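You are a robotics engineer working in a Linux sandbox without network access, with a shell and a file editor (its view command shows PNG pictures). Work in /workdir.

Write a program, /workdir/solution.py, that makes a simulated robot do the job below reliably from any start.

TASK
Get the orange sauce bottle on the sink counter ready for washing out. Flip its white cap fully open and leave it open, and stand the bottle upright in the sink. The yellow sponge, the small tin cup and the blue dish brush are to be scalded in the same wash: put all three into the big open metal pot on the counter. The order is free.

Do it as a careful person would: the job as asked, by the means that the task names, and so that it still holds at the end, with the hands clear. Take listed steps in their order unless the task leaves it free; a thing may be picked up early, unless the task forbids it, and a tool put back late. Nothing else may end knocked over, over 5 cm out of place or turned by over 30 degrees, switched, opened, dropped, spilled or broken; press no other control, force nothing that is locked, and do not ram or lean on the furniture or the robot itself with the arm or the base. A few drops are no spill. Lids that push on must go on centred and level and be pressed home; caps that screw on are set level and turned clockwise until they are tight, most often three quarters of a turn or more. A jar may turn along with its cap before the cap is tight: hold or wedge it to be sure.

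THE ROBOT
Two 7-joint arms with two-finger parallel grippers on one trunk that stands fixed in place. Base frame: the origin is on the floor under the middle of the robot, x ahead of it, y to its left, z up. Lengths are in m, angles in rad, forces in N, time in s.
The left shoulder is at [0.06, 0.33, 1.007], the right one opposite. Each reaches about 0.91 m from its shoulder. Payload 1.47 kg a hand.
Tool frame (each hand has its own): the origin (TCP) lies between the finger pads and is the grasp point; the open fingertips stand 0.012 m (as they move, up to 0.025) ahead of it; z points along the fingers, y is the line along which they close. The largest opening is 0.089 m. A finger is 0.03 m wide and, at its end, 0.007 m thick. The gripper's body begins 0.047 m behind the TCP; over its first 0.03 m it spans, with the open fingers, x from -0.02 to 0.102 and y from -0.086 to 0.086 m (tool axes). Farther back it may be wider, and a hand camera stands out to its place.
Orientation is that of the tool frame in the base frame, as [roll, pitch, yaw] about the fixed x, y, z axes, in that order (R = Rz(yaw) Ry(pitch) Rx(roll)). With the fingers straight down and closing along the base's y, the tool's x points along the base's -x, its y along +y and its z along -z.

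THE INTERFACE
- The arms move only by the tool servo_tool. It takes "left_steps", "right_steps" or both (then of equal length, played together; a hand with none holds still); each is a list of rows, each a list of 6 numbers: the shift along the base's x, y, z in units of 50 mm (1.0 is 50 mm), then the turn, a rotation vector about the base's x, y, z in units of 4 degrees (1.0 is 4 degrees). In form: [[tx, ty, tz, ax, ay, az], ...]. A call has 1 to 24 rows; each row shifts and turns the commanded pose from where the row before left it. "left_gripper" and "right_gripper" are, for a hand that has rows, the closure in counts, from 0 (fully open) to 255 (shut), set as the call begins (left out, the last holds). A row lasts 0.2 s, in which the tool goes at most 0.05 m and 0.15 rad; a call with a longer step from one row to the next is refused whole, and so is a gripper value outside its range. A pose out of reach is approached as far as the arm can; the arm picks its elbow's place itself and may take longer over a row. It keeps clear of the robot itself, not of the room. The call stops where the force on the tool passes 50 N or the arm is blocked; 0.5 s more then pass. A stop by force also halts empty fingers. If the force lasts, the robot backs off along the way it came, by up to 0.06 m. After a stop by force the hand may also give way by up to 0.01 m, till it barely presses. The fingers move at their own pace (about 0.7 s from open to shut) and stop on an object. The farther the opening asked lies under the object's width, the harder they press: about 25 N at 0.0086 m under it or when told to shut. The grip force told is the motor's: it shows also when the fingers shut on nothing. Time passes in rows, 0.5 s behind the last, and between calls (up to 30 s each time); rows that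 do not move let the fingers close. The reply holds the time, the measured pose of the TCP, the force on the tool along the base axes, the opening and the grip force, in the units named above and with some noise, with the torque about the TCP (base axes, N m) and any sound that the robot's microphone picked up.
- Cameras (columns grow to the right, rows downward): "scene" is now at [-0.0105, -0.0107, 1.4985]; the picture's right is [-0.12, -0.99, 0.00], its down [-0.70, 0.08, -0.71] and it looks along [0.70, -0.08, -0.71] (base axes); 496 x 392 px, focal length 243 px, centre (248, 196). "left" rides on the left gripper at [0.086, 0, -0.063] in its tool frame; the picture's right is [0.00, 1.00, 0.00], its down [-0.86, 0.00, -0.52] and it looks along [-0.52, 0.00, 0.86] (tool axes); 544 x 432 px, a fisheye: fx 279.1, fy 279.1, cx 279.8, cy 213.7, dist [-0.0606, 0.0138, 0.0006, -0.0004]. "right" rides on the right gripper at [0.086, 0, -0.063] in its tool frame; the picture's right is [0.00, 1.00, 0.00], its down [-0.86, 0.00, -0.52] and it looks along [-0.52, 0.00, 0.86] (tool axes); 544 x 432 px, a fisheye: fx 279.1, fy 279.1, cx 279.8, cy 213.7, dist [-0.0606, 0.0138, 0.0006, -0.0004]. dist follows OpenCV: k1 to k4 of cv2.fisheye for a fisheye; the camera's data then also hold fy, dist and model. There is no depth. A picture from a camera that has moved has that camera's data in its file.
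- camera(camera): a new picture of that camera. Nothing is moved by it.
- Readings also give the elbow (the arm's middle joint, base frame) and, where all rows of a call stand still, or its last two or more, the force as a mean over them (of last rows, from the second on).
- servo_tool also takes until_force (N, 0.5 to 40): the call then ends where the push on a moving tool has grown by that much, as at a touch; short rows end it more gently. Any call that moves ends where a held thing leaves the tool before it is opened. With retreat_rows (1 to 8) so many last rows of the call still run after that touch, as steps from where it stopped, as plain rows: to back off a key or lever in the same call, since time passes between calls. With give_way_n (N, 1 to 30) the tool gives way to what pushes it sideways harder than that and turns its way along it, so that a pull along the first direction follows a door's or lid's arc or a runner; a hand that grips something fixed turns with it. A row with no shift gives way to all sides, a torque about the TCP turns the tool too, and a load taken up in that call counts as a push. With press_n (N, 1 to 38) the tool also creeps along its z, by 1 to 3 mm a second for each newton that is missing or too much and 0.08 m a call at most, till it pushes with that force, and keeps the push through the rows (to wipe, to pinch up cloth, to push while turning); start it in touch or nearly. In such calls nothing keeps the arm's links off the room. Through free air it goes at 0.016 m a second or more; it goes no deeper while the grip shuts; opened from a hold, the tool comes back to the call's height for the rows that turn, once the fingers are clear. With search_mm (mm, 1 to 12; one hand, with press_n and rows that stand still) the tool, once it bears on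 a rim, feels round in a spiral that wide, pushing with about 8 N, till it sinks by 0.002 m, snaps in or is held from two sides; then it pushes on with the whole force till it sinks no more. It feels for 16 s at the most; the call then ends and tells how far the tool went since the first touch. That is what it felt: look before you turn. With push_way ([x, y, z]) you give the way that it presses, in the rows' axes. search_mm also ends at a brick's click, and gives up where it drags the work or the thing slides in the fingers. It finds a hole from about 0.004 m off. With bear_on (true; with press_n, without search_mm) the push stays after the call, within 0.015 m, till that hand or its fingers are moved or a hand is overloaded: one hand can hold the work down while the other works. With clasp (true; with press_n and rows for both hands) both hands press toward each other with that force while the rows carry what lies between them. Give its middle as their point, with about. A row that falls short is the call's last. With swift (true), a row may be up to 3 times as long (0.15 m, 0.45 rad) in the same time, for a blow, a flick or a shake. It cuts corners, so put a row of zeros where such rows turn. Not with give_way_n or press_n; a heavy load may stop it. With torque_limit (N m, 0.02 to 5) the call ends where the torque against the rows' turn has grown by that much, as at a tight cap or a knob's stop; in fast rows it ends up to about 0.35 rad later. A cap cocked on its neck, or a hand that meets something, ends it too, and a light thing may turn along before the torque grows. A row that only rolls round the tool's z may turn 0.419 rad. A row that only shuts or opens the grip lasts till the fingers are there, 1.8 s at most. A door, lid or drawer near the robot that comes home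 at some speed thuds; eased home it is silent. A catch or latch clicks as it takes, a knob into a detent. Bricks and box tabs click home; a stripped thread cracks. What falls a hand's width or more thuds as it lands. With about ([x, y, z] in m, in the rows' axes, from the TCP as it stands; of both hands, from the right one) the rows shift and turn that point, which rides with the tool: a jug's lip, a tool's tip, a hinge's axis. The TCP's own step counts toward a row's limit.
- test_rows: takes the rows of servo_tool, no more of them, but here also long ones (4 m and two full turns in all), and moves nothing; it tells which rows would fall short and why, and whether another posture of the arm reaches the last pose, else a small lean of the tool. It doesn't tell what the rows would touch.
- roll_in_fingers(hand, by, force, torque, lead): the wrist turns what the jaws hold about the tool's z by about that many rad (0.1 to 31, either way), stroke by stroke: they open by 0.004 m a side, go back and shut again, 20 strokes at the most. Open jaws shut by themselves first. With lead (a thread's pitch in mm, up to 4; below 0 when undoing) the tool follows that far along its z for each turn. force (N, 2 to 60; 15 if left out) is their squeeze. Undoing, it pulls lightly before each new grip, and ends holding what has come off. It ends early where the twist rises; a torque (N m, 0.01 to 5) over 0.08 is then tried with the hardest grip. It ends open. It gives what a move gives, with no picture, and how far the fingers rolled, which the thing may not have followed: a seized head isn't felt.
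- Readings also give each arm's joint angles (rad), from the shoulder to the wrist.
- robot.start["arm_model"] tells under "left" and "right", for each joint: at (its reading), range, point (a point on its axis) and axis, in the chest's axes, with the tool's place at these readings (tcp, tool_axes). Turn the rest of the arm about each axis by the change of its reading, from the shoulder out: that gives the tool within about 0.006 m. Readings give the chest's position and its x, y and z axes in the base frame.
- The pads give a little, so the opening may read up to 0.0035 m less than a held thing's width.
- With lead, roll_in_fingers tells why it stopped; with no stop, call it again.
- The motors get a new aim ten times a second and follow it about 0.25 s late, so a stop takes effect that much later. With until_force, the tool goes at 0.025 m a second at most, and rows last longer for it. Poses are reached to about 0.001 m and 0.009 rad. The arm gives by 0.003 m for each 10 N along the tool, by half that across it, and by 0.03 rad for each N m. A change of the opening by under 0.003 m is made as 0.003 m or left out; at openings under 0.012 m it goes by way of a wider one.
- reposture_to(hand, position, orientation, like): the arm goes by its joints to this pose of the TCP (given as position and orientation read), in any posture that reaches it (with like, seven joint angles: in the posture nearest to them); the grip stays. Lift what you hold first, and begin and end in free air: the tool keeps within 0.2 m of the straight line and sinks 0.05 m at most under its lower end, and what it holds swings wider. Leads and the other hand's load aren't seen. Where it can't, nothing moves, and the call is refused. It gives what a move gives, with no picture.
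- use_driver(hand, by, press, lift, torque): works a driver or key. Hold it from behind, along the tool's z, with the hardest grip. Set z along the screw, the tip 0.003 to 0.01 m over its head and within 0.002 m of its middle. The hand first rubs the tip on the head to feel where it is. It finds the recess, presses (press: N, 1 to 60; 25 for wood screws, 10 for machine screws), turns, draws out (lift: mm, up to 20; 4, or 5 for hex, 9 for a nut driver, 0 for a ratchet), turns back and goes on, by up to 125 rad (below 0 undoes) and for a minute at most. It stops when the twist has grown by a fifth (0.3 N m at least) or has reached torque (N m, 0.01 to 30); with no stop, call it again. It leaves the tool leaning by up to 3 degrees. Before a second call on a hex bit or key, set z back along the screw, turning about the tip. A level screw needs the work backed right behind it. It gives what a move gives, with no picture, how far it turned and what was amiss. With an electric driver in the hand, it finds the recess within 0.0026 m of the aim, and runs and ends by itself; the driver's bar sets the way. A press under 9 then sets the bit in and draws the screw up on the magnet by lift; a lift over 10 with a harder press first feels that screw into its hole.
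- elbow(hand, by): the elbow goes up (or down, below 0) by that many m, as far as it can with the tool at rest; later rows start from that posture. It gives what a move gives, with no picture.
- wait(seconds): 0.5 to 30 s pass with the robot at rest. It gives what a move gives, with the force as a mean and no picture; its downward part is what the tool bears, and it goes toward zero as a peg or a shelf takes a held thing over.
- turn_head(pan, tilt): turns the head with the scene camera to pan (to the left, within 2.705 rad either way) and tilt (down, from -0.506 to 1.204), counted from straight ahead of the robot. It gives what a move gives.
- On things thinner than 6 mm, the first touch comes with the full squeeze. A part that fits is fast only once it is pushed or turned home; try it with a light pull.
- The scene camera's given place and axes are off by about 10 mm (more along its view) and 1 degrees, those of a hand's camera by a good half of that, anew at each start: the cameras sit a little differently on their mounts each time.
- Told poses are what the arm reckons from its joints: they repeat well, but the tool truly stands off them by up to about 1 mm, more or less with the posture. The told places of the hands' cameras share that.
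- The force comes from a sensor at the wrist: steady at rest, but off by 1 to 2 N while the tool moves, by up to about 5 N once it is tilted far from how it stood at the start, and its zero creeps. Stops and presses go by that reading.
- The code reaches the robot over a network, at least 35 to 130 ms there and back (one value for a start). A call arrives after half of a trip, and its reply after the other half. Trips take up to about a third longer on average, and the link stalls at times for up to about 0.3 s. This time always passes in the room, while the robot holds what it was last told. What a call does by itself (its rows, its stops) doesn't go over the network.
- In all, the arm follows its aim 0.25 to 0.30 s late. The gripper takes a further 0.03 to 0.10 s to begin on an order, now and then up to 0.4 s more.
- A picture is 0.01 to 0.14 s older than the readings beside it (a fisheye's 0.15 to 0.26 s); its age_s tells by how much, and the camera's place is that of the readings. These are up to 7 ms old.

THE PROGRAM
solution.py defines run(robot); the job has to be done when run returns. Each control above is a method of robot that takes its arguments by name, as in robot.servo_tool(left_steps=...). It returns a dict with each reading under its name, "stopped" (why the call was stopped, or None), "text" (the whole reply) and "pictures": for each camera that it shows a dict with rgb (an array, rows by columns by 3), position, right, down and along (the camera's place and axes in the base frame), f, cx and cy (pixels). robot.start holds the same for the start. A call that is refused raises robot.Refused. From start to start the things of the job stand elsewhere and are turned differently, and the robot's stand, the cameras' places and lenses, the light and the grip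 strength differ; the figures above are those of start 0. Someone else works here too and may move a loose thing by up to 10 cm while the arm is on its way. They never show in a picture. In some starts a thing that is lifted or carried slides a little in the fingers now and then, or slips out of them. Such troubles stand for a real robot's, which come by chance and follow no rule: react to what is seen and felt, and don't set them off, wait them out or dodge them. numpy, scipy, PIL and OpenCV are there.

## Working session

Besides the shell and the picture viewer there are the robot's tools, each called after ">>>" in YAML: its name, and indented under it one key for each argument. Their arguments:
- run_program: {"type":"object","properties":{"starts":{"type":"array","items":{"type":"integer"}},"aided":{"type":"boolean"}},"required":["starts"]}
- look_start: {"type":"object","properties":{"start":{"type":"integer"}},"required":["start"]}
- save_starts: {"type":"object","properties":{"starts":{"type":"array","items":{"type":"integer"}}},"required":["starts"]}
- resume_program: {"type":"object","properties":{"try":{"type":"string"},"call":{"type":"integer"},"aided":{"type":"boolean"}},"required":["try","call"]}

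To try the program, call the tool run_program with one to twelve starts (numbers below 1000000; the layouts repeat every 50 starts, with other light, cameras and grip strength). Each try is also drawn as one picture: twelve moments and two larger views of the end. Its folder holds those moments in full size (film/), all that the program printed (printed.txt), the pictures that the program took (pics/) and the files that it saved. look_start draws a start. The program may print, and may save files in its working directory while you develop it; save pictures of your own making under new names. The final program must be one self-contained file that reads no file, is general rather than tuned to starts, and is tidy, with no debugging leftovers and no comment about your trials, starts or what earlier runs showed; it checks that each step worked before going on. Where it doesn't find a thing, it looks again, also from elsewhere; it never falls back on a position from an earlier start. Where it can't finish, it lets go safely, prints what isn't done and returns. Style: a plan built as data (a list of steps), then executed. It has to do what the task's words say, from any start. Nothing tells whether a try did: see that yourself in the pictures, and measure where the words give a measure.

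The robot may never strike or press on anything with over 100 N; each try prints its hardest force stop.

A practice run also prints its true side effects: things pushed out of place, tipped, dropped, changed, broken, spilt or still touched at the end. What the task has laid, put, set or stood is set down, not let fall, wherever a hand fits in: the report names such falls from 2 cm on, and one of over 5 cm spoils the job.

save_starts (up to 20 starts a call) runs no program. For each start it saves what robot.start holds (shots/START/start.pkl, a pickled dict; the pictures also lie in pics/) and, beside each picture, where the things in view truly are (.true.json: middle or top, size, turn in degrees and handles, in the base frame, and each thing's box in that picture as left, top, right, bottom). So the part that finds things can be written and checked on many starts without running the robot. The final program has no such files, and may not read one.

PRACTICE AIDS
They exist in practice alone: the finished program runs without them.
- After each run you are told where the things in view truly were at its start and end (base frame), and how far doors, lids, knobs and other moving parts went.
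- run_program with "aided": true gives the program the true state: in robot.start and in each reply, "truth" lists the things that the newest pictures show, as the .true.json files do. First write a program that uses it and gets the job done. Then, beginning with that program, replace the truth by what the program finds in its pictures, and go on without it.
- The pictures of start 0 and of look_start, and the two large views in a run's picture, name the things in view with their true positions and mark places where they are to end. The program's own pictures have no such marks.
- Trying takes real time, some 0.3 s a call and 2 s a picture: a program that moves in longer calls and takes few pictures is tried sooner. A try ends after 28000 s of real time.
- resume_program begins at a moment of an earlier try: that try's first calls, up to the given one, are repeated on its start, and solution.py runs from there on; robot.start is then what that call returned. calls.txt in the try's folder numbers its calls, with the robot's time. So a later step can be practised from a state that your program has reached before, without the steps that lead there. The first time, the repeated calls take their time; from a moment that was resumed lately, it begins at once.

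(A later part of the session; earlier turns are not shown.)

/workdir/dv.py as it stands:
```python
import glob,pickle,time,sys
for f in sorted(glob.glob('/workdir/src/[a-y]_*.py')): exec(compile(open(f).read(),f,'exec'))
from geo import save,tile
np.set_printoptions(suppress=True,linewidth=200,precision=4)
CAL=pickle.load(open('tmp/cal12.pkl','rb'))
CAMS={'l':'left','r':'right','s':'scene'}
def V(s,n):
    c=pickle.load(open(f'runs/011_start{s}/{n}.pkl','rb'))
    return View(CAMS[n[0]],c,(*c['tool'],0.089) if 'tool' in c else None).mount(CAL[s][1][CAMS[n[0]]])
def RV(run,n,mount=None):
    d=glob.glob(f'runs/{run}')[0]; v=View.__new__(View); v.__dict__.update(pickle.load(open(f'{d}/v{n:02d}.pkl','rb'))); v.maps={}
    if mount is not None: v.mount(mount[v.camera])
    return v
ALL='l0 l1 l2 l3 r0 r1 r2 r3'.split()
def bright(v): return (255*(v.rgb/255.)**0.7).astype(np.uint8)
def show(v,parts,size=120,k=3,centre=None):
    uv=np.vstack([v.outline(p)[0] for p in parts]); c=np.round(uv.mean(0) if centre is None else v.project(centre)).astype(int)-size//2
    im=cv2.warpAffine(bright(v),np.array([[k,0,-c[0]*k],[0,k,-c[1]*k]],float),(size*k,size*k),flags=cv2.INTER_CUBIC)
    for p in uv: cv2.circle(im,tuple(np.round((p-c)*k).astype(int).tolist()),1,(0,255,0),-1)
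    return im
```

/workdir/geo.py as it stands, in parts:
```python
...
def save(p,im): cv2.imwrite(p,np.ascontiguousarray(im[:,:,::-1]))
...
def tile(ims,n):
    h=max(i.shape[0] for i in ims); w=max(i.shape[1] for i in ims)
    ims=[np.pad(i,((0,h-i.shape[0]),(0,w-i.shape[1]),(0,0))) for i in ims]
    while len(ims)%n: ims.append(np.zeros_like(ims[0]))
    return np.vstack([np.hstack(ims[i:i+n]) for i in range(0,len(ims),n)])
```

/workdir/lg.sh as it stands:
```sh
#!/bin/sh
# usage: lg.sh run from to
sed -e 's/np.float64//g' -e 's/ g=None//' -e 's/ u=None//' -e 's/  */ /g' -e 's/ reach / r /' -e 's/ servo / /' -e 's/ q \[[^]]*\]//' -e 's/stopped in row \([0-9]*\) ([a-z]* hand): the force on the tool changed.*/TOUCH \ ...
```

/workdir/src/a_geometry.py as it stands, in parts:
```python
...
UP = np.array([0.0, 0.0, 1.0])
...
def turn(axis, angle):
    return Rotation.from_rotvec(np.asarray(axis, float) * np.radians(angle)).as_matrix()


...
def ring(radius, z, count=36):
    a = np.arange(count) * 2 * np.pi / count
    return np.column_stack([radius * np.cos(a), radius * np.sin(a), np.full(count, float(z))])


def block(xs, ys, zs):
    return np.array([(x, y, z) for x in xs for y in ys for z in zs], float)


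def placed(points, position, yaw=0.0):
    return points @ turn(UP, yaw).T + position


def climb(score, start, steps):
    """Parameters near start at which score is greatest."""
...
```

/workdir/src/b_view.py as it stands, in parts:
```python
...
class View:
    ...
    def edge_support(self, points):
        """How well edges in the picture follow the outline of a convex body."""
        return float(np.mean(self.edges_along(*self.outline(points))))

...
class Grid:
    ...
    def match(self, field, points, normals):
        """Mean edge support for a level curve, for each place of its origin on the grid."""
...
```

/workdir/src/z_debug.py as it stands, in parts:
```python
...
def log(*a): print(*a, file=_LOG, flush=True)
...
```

View /workdir/tmp/a.png

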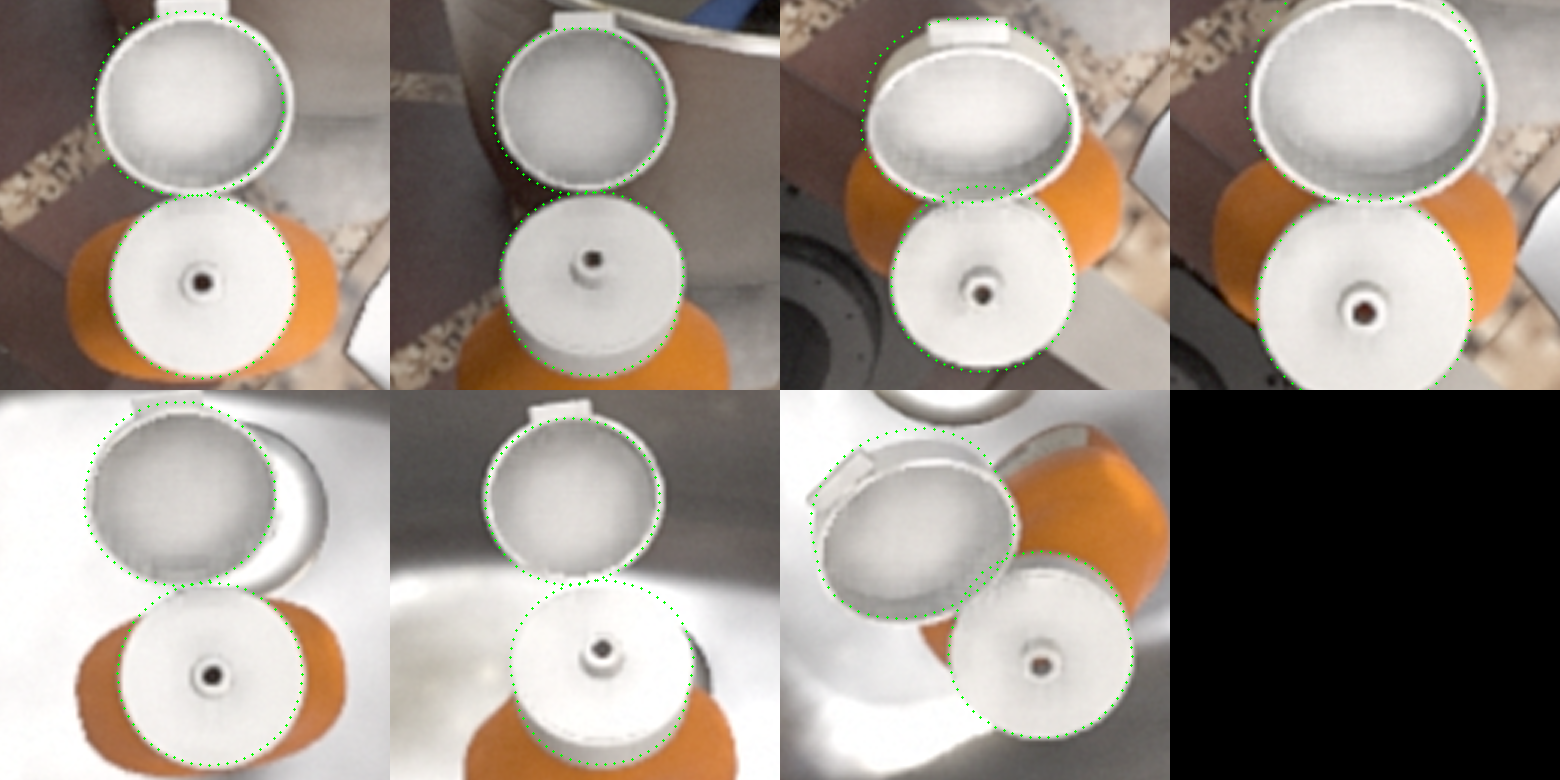

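```bash
cd /workdir && cat > p.py <<'E'
from dv import *
SETS=[('014_start0',(38,39,40),(0.5258,0.0088,0.831),-139.5),('014_start0',(45,46,47),(0.681,-0.2745,0.704),-165),
('014_start1',(38,39,40),(0.5788,0.1055,0.8286),-139.7),('014_start1',(49,50,51),(0.578,0.1076,0.8286),-139.8),('014_start1',(59,60,61),(0.5815,0.1059,0.8286),-137.2),('014_start1',(66,67,68),(0.7342,-0.174,0.7016),-164)]
VS=[[RV(r,n) for n in ns] for r,ns,_,_ in SETS]
def model(g,angle):
    hx,hz,zb,zt,R,cb,ct=g
    H=np.array([hx,0,hz]); sw=turn((0,-1,0),angle)
    return (np.vstack([ring(R,zb),ring(R,zt)])-H)@sw.T+H, (ring(R,zb)-H)@sw.T+H, np.vstack([ring(R,cb),ring(R,ct)])
def sup(g,q,vs,angle):
    return np.mean([[v.edge_support(placed(p,q[:3],q[3])) for p in model(g,angle)[::2]] for v in vs])
g=np.array([-0.0203,0.197,0.196,0.2045,0.02,0.180,0.195])
Q=[np.r_[p,y] for _,_,p,y in SETS]
for it in range(4):
    Q=[climb(lambda q:sup(g,q,vs,150),q,(0.001,0.001,0.001,2)) for q,vs in zip(Q,VS)]
    g=climb(lambda g:sum(sup(g,q,vs,150) for q,vs in zip(Q,VS)),g,[0.0007]*7)
    print(g,[round(sup(g,q,vs,150),2) for q,vs in zip(Q,VS)])
for q,vs in zip(Q,VS):
    r=climb(lambda r:sup(g,r[:4],vs,r[4]),np.r_[q,140],(0.001,0.001,0.001,2,4))
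    print(q,r[4].round(1),[round(sup(g,q,vs,a),2) for a in (0,60,100,120,130,140,150,160,170)])
E
python3 p.py
```

```text
[-0.0202  0.1972  0.1962  0.2038  0.0201  0.181   0.1948] [np.float64(1.16), np.float64(0.94), np.float64(1.03), np.float64(1.08), np.float64(1.21), np.float64(0.9)]
[-0.0201  0.1973  0.1963  0.2037  0.0202  0.1812  0.1945] [np.float64(1.18), np.float64(0.93), np.float64(1.11), np.float64(1.09), np.float64(1.23), np.float64(0.9)]
[-0.0201  0.1975  0.1964  0.2037  0.0202  0.1811  0.1945] [np.float64(1.18), np.float64(0.92), np.float64(1.12), np.float64(1.09), np.float64(1.23), np.float64(0.9)]
[-0.0201  0.1975  0.1964  0.2037  0.0202  0.1811  0.1945] [np.float64(1.18), np.float64(0.92), np.float64(1.12), np.float64(1.09), np.float64(1.23), np.float64(0.9)]
[   0.526     0.0087    0.8282 -141.8974] 142.0 [np.float64(0.98), np.float64(0.68), np.float64(0.73), np.float64(0.87), np.float64(1.03), np.float64(1.17), np.float64(1.18), np.float64(1.1), np.float64(0.98)]
[   0.6805   -0.2748    0.7021 -165.4688] 150.9 [np.float64(0.8), np.float64(0.49), np.float64(0.58), np.float64(0.69), np.float64(0.82), np.float64(0.84), np.float64(0.92), np.float64(0.89), np.float64(0.82)]
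[   0.5786    0.1054    0.828  -141.5813] 143.3 [np.float64(0.94), np.float64(0.59), np.float64(0.65), np.float64(0.87), np.float64(0.99), np.float64(1.09), np.float64(1.12), np.float64(1.02), np.float64(0.88)]
[   0.5779    0.1075    0.8292 -140.7881] 149.4 [np.float64(0.86), np.float64(0.6), np.float64(0.66), np.float64(0.9), np.float64(1.02), np.float64(0.99), np.float64(1.09), np.float64(0.98), np.float64(0.83)]
[   0.5815    0.1056    0.8286 -139.9267] 146.3 [np.float64(0.98), np.float64(0.68), np.float64(0.74), np.float64(0.97), np.float64(1.08), np.float64(1.18), np.float64(1.23), np.float64(1.12), np.float64(0.98)]
[   0.7342   -0.1739    0.702  -165.1509] 145.8 [np.float64(0.84), np.float64(0.57), np.float64(0.59), np.float64(0.75), np.float64(0.84), np.float64(0.87), np.float64(0.9), np.float64(0.84), np.float64(0.79)]
```

```bash
cd /workdir && python3 - <<'E'
from dv import *
ims=[]
for run,ns in (('014_start0',range(20,29)),('014_start1',(21,22,27)),('014_start4',(29,30,35,34))):
    for n in ns:
        im=cv2.resize(bright(RV(run,n)),None,fx=0.66,fy=0.66,interpolation=cv2.INTER_AREA); cv2.putText(im,run[-1]+':'+str(n),(4,20),0,0.7,(0,255,0),2); ims.append(im)
save('tmp/a.png',tile(ims,4))
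E
./lg.sh 014_start0 50 100 | grep -E "CARRY|u=|g=|view|SET|CONF" | cut -c1-150 | tail -32
```

```text
 134.9 left n=24 u=4.0 -> [0.7214 0.1228 0.9705] side -64 turn -42 lean [12. -9.] r 0.008 F [-0.4, 0.0, 0.5] w 0.048 gf 6.0
 140.0 left n=22 u=4.0 -> [0.7005 0.1334 0.8824] side -63 turn -43 lean [11. 4.] r -0.001 F [0.0, 0.1, 0.1] w 0.048 gf 5.6
 143.0 left n=13 u=3.0 -> [0.701 0.1332 0.8656] side -64 turn -44 lean [11. 4.] r 0.003 F [-0.4, 0.7, 1.8] w 0.0484 gf 6.0 TOUCH 12
 144.2 left n=1 g=8 -> [0.7006 0.1333 0.8653] side -64 turn -44 lean [11. 4.] r 0.003 F [-0.1, 0.2, 0.2] w 0.0864 gf 0.0
SET sponge [0.699 0.1384 0.835 ] yaw 116.5 lid 0
 view 17 left
CARRY left cup [0.6912 0.2661 0.831 ] yaw 0.0 lid 0 
 152.6 left n=1 g=0 -> [0.7139 0.126 1.0705] side -64 turn -42 lean [ 11. -16.] r 0.009 F [-0.6, -0.2, 0.3] w 0.0864 gf 0.0
 view 18 left
CONFIRM cup [0.6928 0.2666 0.831 ] yaw 0.0 lid 0 shift [1.5 0.5 0. ] 0.0 cert [(0.96)]
 view 19 left
CONFIRM cup [0.6924 0.2677 0.831 ] yaw 0.0 lid 0 shift [-0.4 1.1 0. ] 0.0 cert [(0.89), (0.54)]
 166.3 left n=12 u=4.0 -> [0.6933 0.2696 0.8719] side 70 turn 70 lean [-19. 7.] r 0.042 F [-0.1, 0.0, 0.1] w 0.0864 gf 0.0
 167.8 left n=1 g=255 -> [0.6934 0.2694 0.872 ] side 70 turn 70 lean [-19. 7.] r 0.041 F [-0.1, 0.2, 0.2] w 0.0764 gf 25.1
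 view 20 left
 view 21 left
 183.7 left n=24 u=4.0 -> [0.712 0.0376 0.9894] side 63 turn 81 lean [-25. -1.] r 0.008 F [-0.6, -0.2, -0.6] w 0.076 gf 25.0
 188.9 left n=23 u=4.0 -> [0.6989 0.0316 0.889 ] side 63 turn 83 lean [-19. 8.] r -0.000 F [-0.2, 0.0, -0.5] w 0.076 gf 24.8
 190.9 left n=12 u=3.0 -> [0.6982 0.0324 0.8821] side 63 turn 83 lean [-19. 8.] r 0.001 F [-0.4, 0.3, 0.6] w 0.076 gf 25.1 TOUCH 7
 191.9 left n=1 g=0 -> [0.6982 0.0324 0.8821] side 63 turn 83 lean [-19. 8.] r 0.001 F [-0.1, 0.1, 0.2] w 0.0883 gf 0.0
SET cup [0.6982 0.0297 0.835 ] yaw -6.3 lid 0
 view 22 left
CARRY left brush [0.4867 0.0414 0.831 ] yaw 84.6 lid 0 
 199.7 left n=1 g=97 -> [0.7059 0.039 1.0896] side 63 turn 81 lean [-28. -7.] r 0.007 F [-0.6, 0.1, 0.2] w 0.0556 gf 0.0
 view 23 left
CONFIRM brush [0.488 0.0413 0.831 ] yaw 84.6 lid 0 shift [ 1.3 -0. 0. ] 0.0 cert [(0.74)]
 view 24 left
CONFIRM brush [0.4882 0.0413 0.831 ] yaw 84.6 lid 0 shift [ 0.1 -0. 0. ] -0.0 cert [(0.74), (0.59)]
 210.8 left n=12 u=4.0 -> [0.487 0.0347 0.8646] side 84 turn 130 lean [40. -4.] r 0.086 F [-0.7, 0.4, 0.3] w 0.0556 gf 0.0
 212.0 left n=1 g=255 -> [0.4869 0.0345 0.8642] side 84 turn 130 lean [40. -4.] r 0.086 F [-0.6, 0.3, 0.4] w 0.0204 gf 24.9
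 view 25 left
```

View /workdir/tmp/a.png

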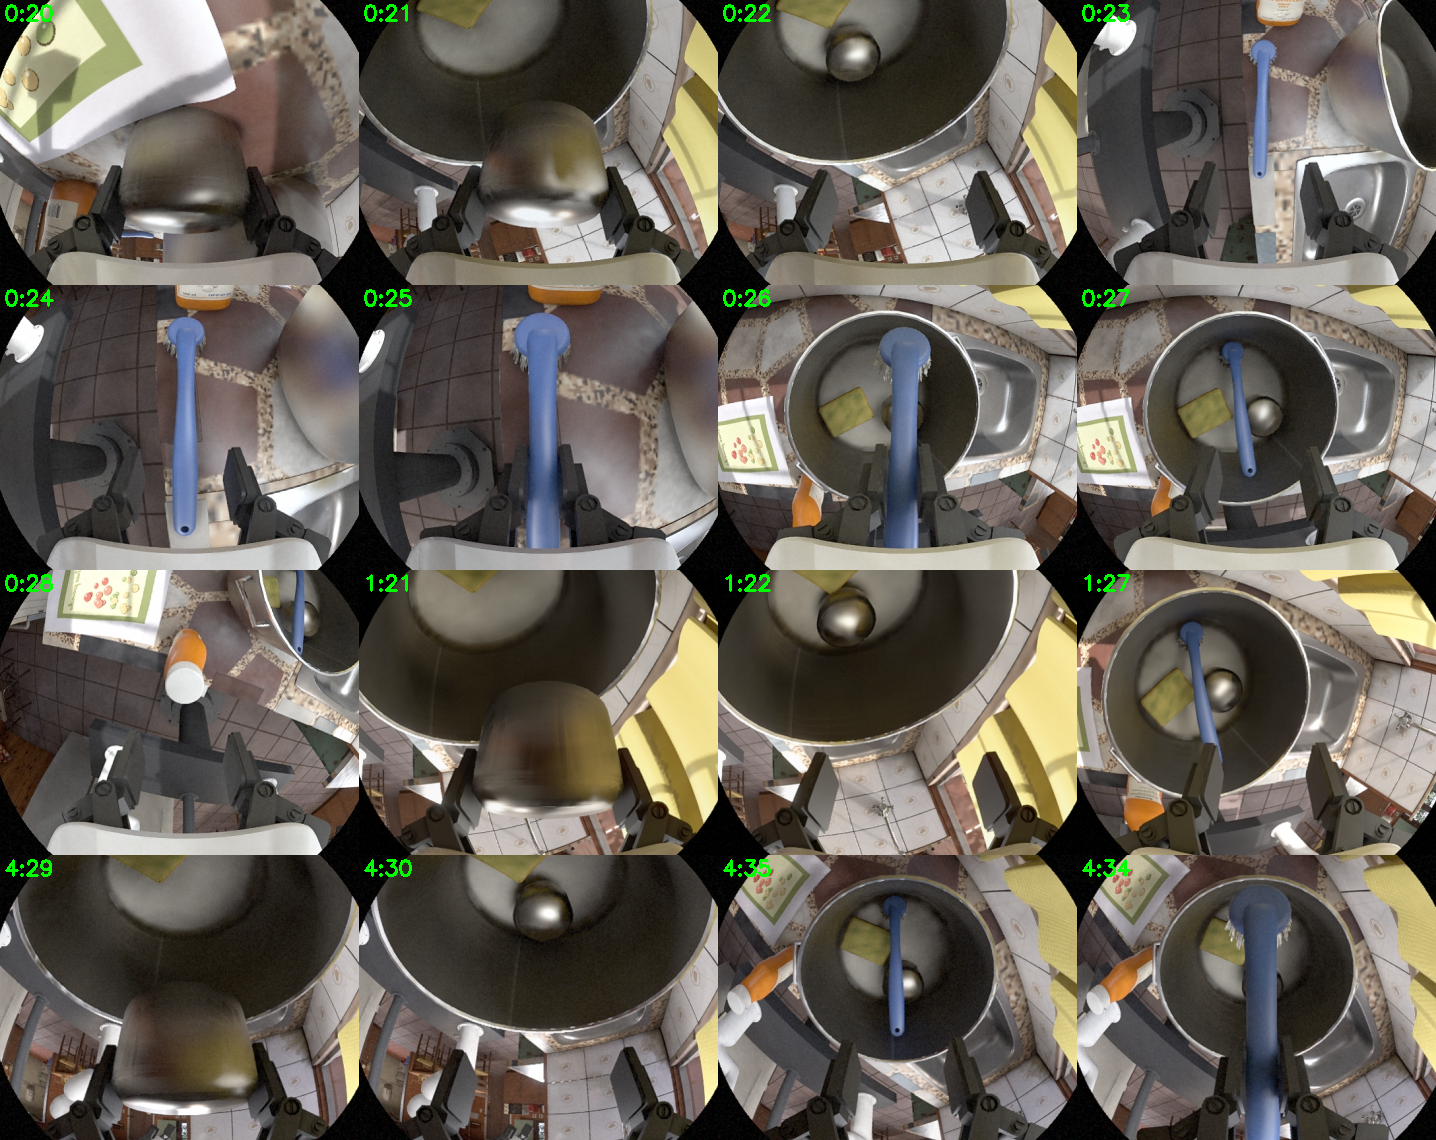

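```bash
cd /workdir && cat > p.py <<'E'
from dv import *
import re
def sets(run):
    L=open(f'runs/{run}/log.txt').read().split('\n'); out=[]; seen=[]
    for l in L:
        m=re.match(r'  view (\d+)',l)
        if m: seen.append(int(m[1]))
        m=re.match(r'CAP bottle \[(.*?)\] yaw (\S+) lid (\d+)',l)
        if m: out.append((run,seen[-3:],np.array(m[1].split(),float),float(m[2]),int(m[3])))
    return out
S=[x for r in ('014_start0','014_start1','014_start4') for x in sets(r)]
C=[S[0]]+[x for x in S[1:] if x[4]==0 and x[2][2]>0.8]
VS=[[RV(x[0],n) for n in x[1]] for x in C]
ims=[]
for x,vs in zip(C,VS):
    q=climb(lambda q:np.mean([v.edge_support(placed(np.vstack([ring(0.0202,0.1811),ring(0.0202,0.2037)]),q)) for v in vs]),x[2],[0.001]*3)
    print(x,q)
    for v in vs: ims.append(show(v,[placed(block((0.018,0.0245),(-0.007,0.007),(0.1964,0.1994)),q,x[3])],70,5,q+0.2*UP))
save('tmp/a.png',tile(ims,3))
E
python3 p.py
```

```text
('014_start0', [28, 29, 30], array([0.5308, 0.2287, 0.831 ]), -92.1, 0) [0.5309 0.2286 0.8286]
('014_start1', [28, 29, 30], array([0.5476, 0.2851, 0.8286]), 174.7, 0) [0.5477 0.2851 0.8286]
('014_start4', [44, 45, 46], array([0.4297, 0.2799, 0.8287]), -91.1, 0) [0.4298 0.2799 0.8291]
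```

View /workdir/tmp/a.png

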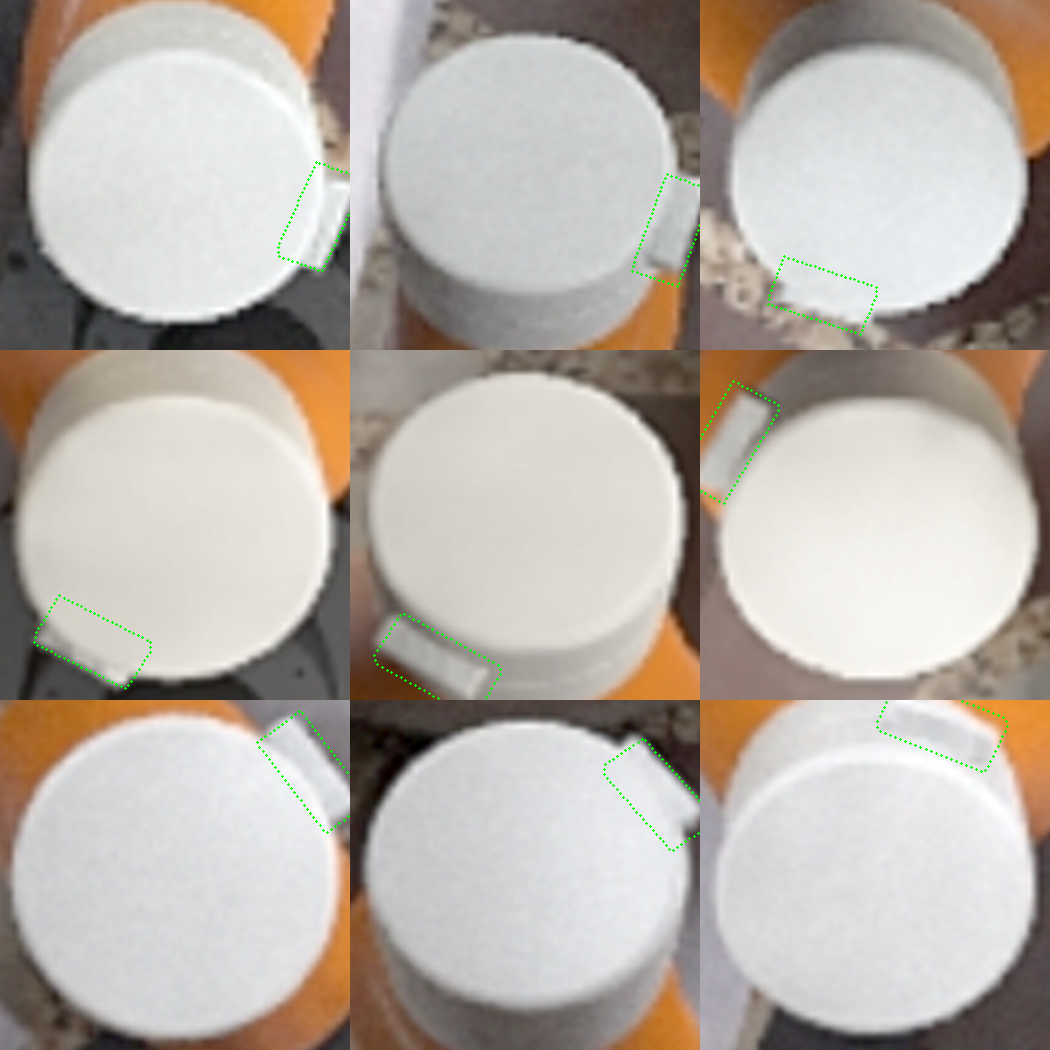

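```bash
cd /workdir; ls; wc -l src/*; cat build.sh; cat src/a_geometry.py src/b_view.py
```

```text
__pycache__
build.sh
c12.py
cal.py
d.py
dv.py
e1.py
e2.py
ed.py
fake.py
geo.py
kin.py
lg.sh
m.py
m2.py
m3.py
m4.py
p.py
pics
runs
sheet.py
shots
solution.py
src
start0
t.py
tmp
v.py
v2.py
x1.py
xlib.py
   62 src/a_geometry.py
  219 src/b_view.py
  202 src/c_find.py
  229 src/d_room.py
  203 src/e_plan.py
   79 src/f_body.py
  334 src/g_job.py
   71 src/z_debug.py
 1399 total
#!/bin/sh
cd /workdir; if [ "$1" = final ]; then cat src/[a-y]_*.py > solution.py; else cat src/[a-z]_*.py > solution.py; fi; python3 -m py_compile solution.py; wc -l solution.py
from dataclasses import dataclass, replace
from functools import lru_cache
from itertools import islice

import cv2
import numpy as np
from scipy.optimize import least_squares, minimize
from scipy.spatial.transform import Rotation

UP = np.array([0.0, 0.0, 1.0])


# ---------------------------------------------------------------- geometry

def heading(azimuth):
    """Level unit vector; all angles in this program are in degrees."""
    a = np.radians(azimuth)
    return np.array([np.cos(a), np.sin(a), 0.0])


def azimuth_of(vector):
    return float(np.degrees(np.arctan2(vector[1], vector[0])))


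def wrap(angle):
    return (angle + 180.0) % 360.0 - 180.0


def turn(axis, angle):
    return Rotation.from_rotvec(np.asarray(axis, float) * np.radians(angle)).as_matrix()


def hand_axes(camera_side, lean=0.0, toward=None):
    """Tool axes with the fingers down and the camera on the given side,
    then leaned so that the fingers point toward an azimuth."""
    x = heading(camera_side)
    down = np.column_stack([x, np.cross(-UP, x), -UP])
    return turn(heading((camera_side if toward is None else toward) - 90.0), lean) @ down


def ring(radius, z, count=36):
    a = np.arange(count) * 2 * np.pi / count
    return np.column_stack([radius * np.cos(a), radius * np.sin(a), np.full(count, float(z))])


def block(xs, ys, zs):
    return np.array([(x, y, z) for x in xs for y in ys for z in zs], float)


def placed(points, position, yaw=0.0):
    return points @ turn(UP, yaw).T + position


def climb(score, start, steps):
    """Parameters near start at which score is greatest."""
    best, steps = np.array(start, float), np.array(steps, float)
    for scale in (1.0, 0.4):
        simplex = np.vstack([np.zeros(len(best)), scale * np.eye(len(best))])
        found = minimize(lambda u: -score(best + u * steps), simplex[0], method="Nelder-Mead",
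                         options={"initial_simplex": simplex, "xatol": 0.03, "fatol": 1.0})
        best = best + found.x * steps
    return best


# ---------------------------------------------------------------- pictures

class View:
    """One picture, with the geometry of its camera."""

    def __init__(self, camera, picture, hand=None):
        self.camera, self.hand, self.rgb = camera, hand, np.ascontiguousarray(picture["rgb"])
        self.told_position = np.array(picture["position"], float)
        self.told_axes = np.array([picture[k] for k in ("right", "down", "along")], float)
        self.focal = np.array([picture["f"], picture.get("fy", picture["f"])], float)
        self.centre = np.array([picture["cx"], picture["cy"]], float)
        self.dist = np.array(picture["dist"], float) if picture.get("model") == "fisheye" else None
        self.mount(np.zeros(6))

    def mount(self, error):
        """Correct the camera's place by a shift and a turn in its own axes."""
        self.position = self.told_position + error[:3] @ self.told_axes
        self.axes = Rotation.from_rotvec(error[3:]).as_matrix().T @ self.told_axes
        self.maps = {}
        return self

    def bend(self, angle):
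        k, a2 = self.dist, angle * angle
        return 1 + a2 * (k[0] + a2 * (k[1] + a2 * (k[2] + a2 * k[3])))

    def project(self, points):
        q = (np.asarray(points, float) - self.position) @ self.axes.T
        if self.dist is None:
            return self.centre + self.focal * q[..., :2] / np.maximum(q[..., 2:], 1e-3)
        r = np.linalg.norm(q[..., :2], axis=-1, keepdims=True) + 1e-12
        angle = np.minimum(np.arctan2(r, q[..., 2:]), 1.7)
        return self.centre + self.focal * q[..., :2] / r * angle * self.bend(angle)

    def rays(self, pixels):
        m = (np.asarray(pixels, float) - self.centre) / self.focal
        r = np.linalg.norm(m, axis=-1, keepdims=True) + 1e-12
        angle = np.arctan(r)
        if self.dist is not None:
            for _ in range(10):
                angle = r / self.bend(angle)
        return np.concatenate([m / r * np.sin(angle), np.cos(angle)], axis=-1) @ self.axes

    def on_level(self, pixels, z):
        d = self.rays(pixels)
        return self.position + d * (z - self.position[2]) / d[..., 2:]

    def clear_pixels(self):
        """1 where the picture shows the room, 0 on its border and on the camera's own fingers."""
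        valid = np.zeros(self.rgb.shape[:2], np.uint8)
        valid[2:-2, 2:-2] = 1
        if self.dist is not None:
            rows, cols = np.indices(valid.shape)
            valid[np.hypot(cols - self.centre[0], rows - self.centre[1]) > 1.0 * self.focal[0]] = 0
        if self.hand is not None:
            valid[int(0.88 * len(valid)):] = 0
            position, axes, width = self.hand
            tip = 0.027 - 0.013 * (width / 0.089) ** 2
            for side in (-1, 1):
                inner = side * (width / 2 - 0.002)
                for part in (block((-0.017, 0.017), (inner, inner + side * 0.014), (tip, -0.04)),
                             block((-0.02, 0.02), (inner, inner + side * 0.04), (-0.032, -0.07))):
                    corners = self.project(part @ axes.T + position).astype(np.int32)
                    cv2.fillConvexPoly(valid, cv2.convexHull(corners), 0)
        return valid.astype(np.float32)

    def map(self, kind):
        if kind not in self.maps:
            self.maps[kind] = (self.clear_pixels() if kind == "clear" else
                               edge_field(self.rgb) if kind == "edges" else colour_map(self.rgb, kind))
        return self.maps[kind]

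    def from_above(self, image, points):
        """The image as seen at a grid of points in the room."""
        return sample(image, self.project(points))

    def outline(self, points, count=64):
        """Evenly spaced pixels round a convex body, with their outward normals."""
        hull = cv2.convexHull(self.project(points).astype(np.float32))[:, 0]
        hull = np.vstack([hull, hull[:1]])
        run = np.r_[0, np.cumsum(np.linalg.norm(np.diff(hull, axis=0), axis=1))]
        at = np.arange(count) * run[-1] / count
        pixels = np.column_stack([np.interp(at, run, hull[:, 0]), np.interp(at, run, hull[:, 1])])
        along = np.roll(pixels, -1, 0) - np.roll(pixels, 1, 0)
        along /= np.linalg.norm(along, axis=1, keepdims=True) + 1e-9
        return pixels, np.column_stack([along[:, 1], -along[:, 0]])

    def edges_along(self, pixels, normals):
        field = sample(self.map("edges"), pixels)
        along = field[:, 0] * (normals[:, 0] ** 2 - normals[:, 1] ** 2) + field[:, 1] * 2 * normals.prod(1)
        return along * sample(self.map("clear"), pixels)

    def edge_support(self, points):
        """How well edges in the picture follow the outline of a convex body."""
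        return float(np.mean(self.edges_along(*self.outline(points))))

    def colour_support(self, points, colour):
        """How well a colour ends at the outline of a convex body."""
        pixels, normals = self.outline(points)
        steps = np.array([1.0, 2.0, 4.0])[:, None, None] * normals
        drop = sample(self.map(colour), pixels - steps) - sample(self.map(colour), pixels + steps)
        return float(np.mean(drop * sample(self.map("clear"), pixels)))

    def shows(self, points):
        """Share of the points that lie in the clear part of the picture."""
        return float(np.mean(sample(self.map("clear"), self.project(points))))


def sample(image, pixels):
    pixels = np.asarray(pixels, np.float32)
    if pixels.ndim == 2:
        return sample(image, pixels[None])[0]
    return cv2.remap(image, pixels[..., 0], pixels[..., 1], cv2.INTER_LINEAR)


def edge_field(rgb):
    """Edge direction as a doubled angle, scaled by the edge's strength among its neighbours."""
    image = cv2.GaussianBlur(np.sqrt(rgb.astype(np.float32) + 4), (0, 0), 1.0)
    gx, gy = cv2.Sobel(image, -1, 1, 0) / 8, cv2.Sobel(image, -1, 0, 1) / 8
    strength = np.sqrt((gx * gx + gy * gy).sum(2)) + 1e-6
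    scale = strength * (cv2.GaussianBlur(strength, (0, 0), 5.0) + 0.1 + 0.3 * strength)
    return np.dstack([(gx * gx - gy * gy).sum(2) / scale, 2 * (gx * gy).sum(2) / scale])


def ramp(values, low, high):
    return np.clip((values - low) / (high - low), 0, 1)


COLOURS = {  # hue, half width of the hue, saturation from which it counts
    "yellow": (52, 15, 0.50),
    "orange": (22, 10, 0.66),
    "blue": (222, 18, 0.35),
}


def colour_map(rgb, name):
    image = cv2.GaussianBlur(rgb.astype(np.float32) / 255, (0, 0), 0.8)
    hue, saturation, value = cv2.split(cv2.cvtColor(image, cv2.COLOR_RGB2HSV))
    middle, width, least = COLOURS[name]
    return (ramp(np.abs(wrap(hue - middle)), width + 4, width - 2)
            * ramp(saturation, least - 0.08, least + 0.08) * ramp(value, 0.08, 0.16)).astype(np.float32)


class Grid:
    """A level grid of points; rows run along x and columns along y."""

    def __init__(self, x_range, y_range, step):
        self.step = step
        self.x, self.y = np.meshgrid(np.arange(*x_range, step), np.arange(*y_range, step), indexing="ij")

    def at(self, z):
        return np.dstack([self.x, self.y, np.full_like(self.x, z)])

    def edges(self, view, z):
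        points = self.at(z)
        return edge_field(view.from_above(view.rgb, points)) * self.clear(view, points)[..., None]

    @staticmethod
    def clear(view, points):
        return cv2.erode(view.from_above(view.map("clear"), points), np.ones((5, 5), np.uint8))

    def match(self, field, points, normals):
        """Mean edge support for a level curve, for each place of its origin on the grid."""
        cells = np.round(points[:, :2] / self.step).astype(int)
        reach = np.abs(cells).max(0)
        kernels = np.zeros((2, *(2 * reach + 1)), np.float32)
        where = tuple((cells + reach).T)
        np.add.at(kernels[0], where, normals[:, 1] ** 2 - normals[:, 0] ** 2)
        np.add.at(kernels[1], where, 2 * normals[:, 0] * normals[:, 1])
        return sum(cv2.filter2D(field[..., k], -1, kernels[k], borderType=cv2.BORDER_CONSTANT)
                   for k in (0, 1)) / len(points)

    def peaks(self, score, count):
        top = np.flatnonzero(score >= cv2.dilate(score, np.ones((9, 9), np.uint8)))
        top = top[np.argsort(-score.ravel()[top])[:count]]
        return np.column_stack([self.x.ravel()[top], self.y.ravel()[top]])


def calibrate(views, level):
    """The counter's height and each camera's mounting error, found by making
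    the pattern of the counter top agree in all views."""
    grid = Grid((0.3, 1.05), (-0.7, 0.7), 0.0012)
    points = grid.at(level)
    features = []
    for view in views:
        grey = cv2.cvtColor(view.from_above(view.rgb, points), cv2.COLOR_RGB2GRAY)
        mask = (grid.clear(view, points) > 0.5).astype(np.uint8)
        keys, codes = cv2.SIFT_create(3000, contrastThreshold=0.02).detectAndCompute(
            cv2.createCLAHE(3.0, (6, 6)).apply(grey), mask)
        spots = sample(points.astype(np.float32), [key.pt for key in keys]).astype(float)
        features.append((spots, view.project(spots), codes))
    pairs = []
    for i, (spots, pixels, codes) in enumerate(features):
        for j, (other_spots, other_pixels, other_codes) in enumerate(features[:i]):
            near = np.linalg.norm(spots[:, None, :2] - other_spots[None, :, :2], axis=2) < 0.04
            matches = cv2.BFMatcher().knnMatch(codes, other_codes, 2, mask=near.astype(np.uint8))
            good = np.array([(m[0].queryIdx, m[0].trainIdx) for m in matches
                             if len(m) == 2 and m[0].distance < 0.65 * m[1].distance])
            if len(good) >= 10:
                pairs.append((views[i], pixels[good[:, 0]], views[j], other_pixels[good[:, 1]]))
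    cameras = sorted({view.camera for view in views})
    spread = np.r_[0.003, np.tile([0.006] * 3 + [0.012] * 3, len(cameras))]

    def apply(x):
        errors = {camera: x[1 + 6 * k:7 + 6 * k] for k, camera in enumerate(cameras)}
        for view in views:
            view.mount(errors[view.camera])
        return level + x[0], errors

    def misfit(x):
        z = apply(x)[0]
        return np.concatenate([(a.on_level(p, z) - b.on_level(q, z))[:, :2].ravel() / 0.001
                               for a, p, b, q in pairs] + [x / spread])

    x = np.zeros(len(spread))
    for scale in (4.0, 1.0, 0.7):
        x = least_squares(misfit, x, loss="cauchy", f_scale=scale, x_scale=0.01).x
    return apply(x)
```

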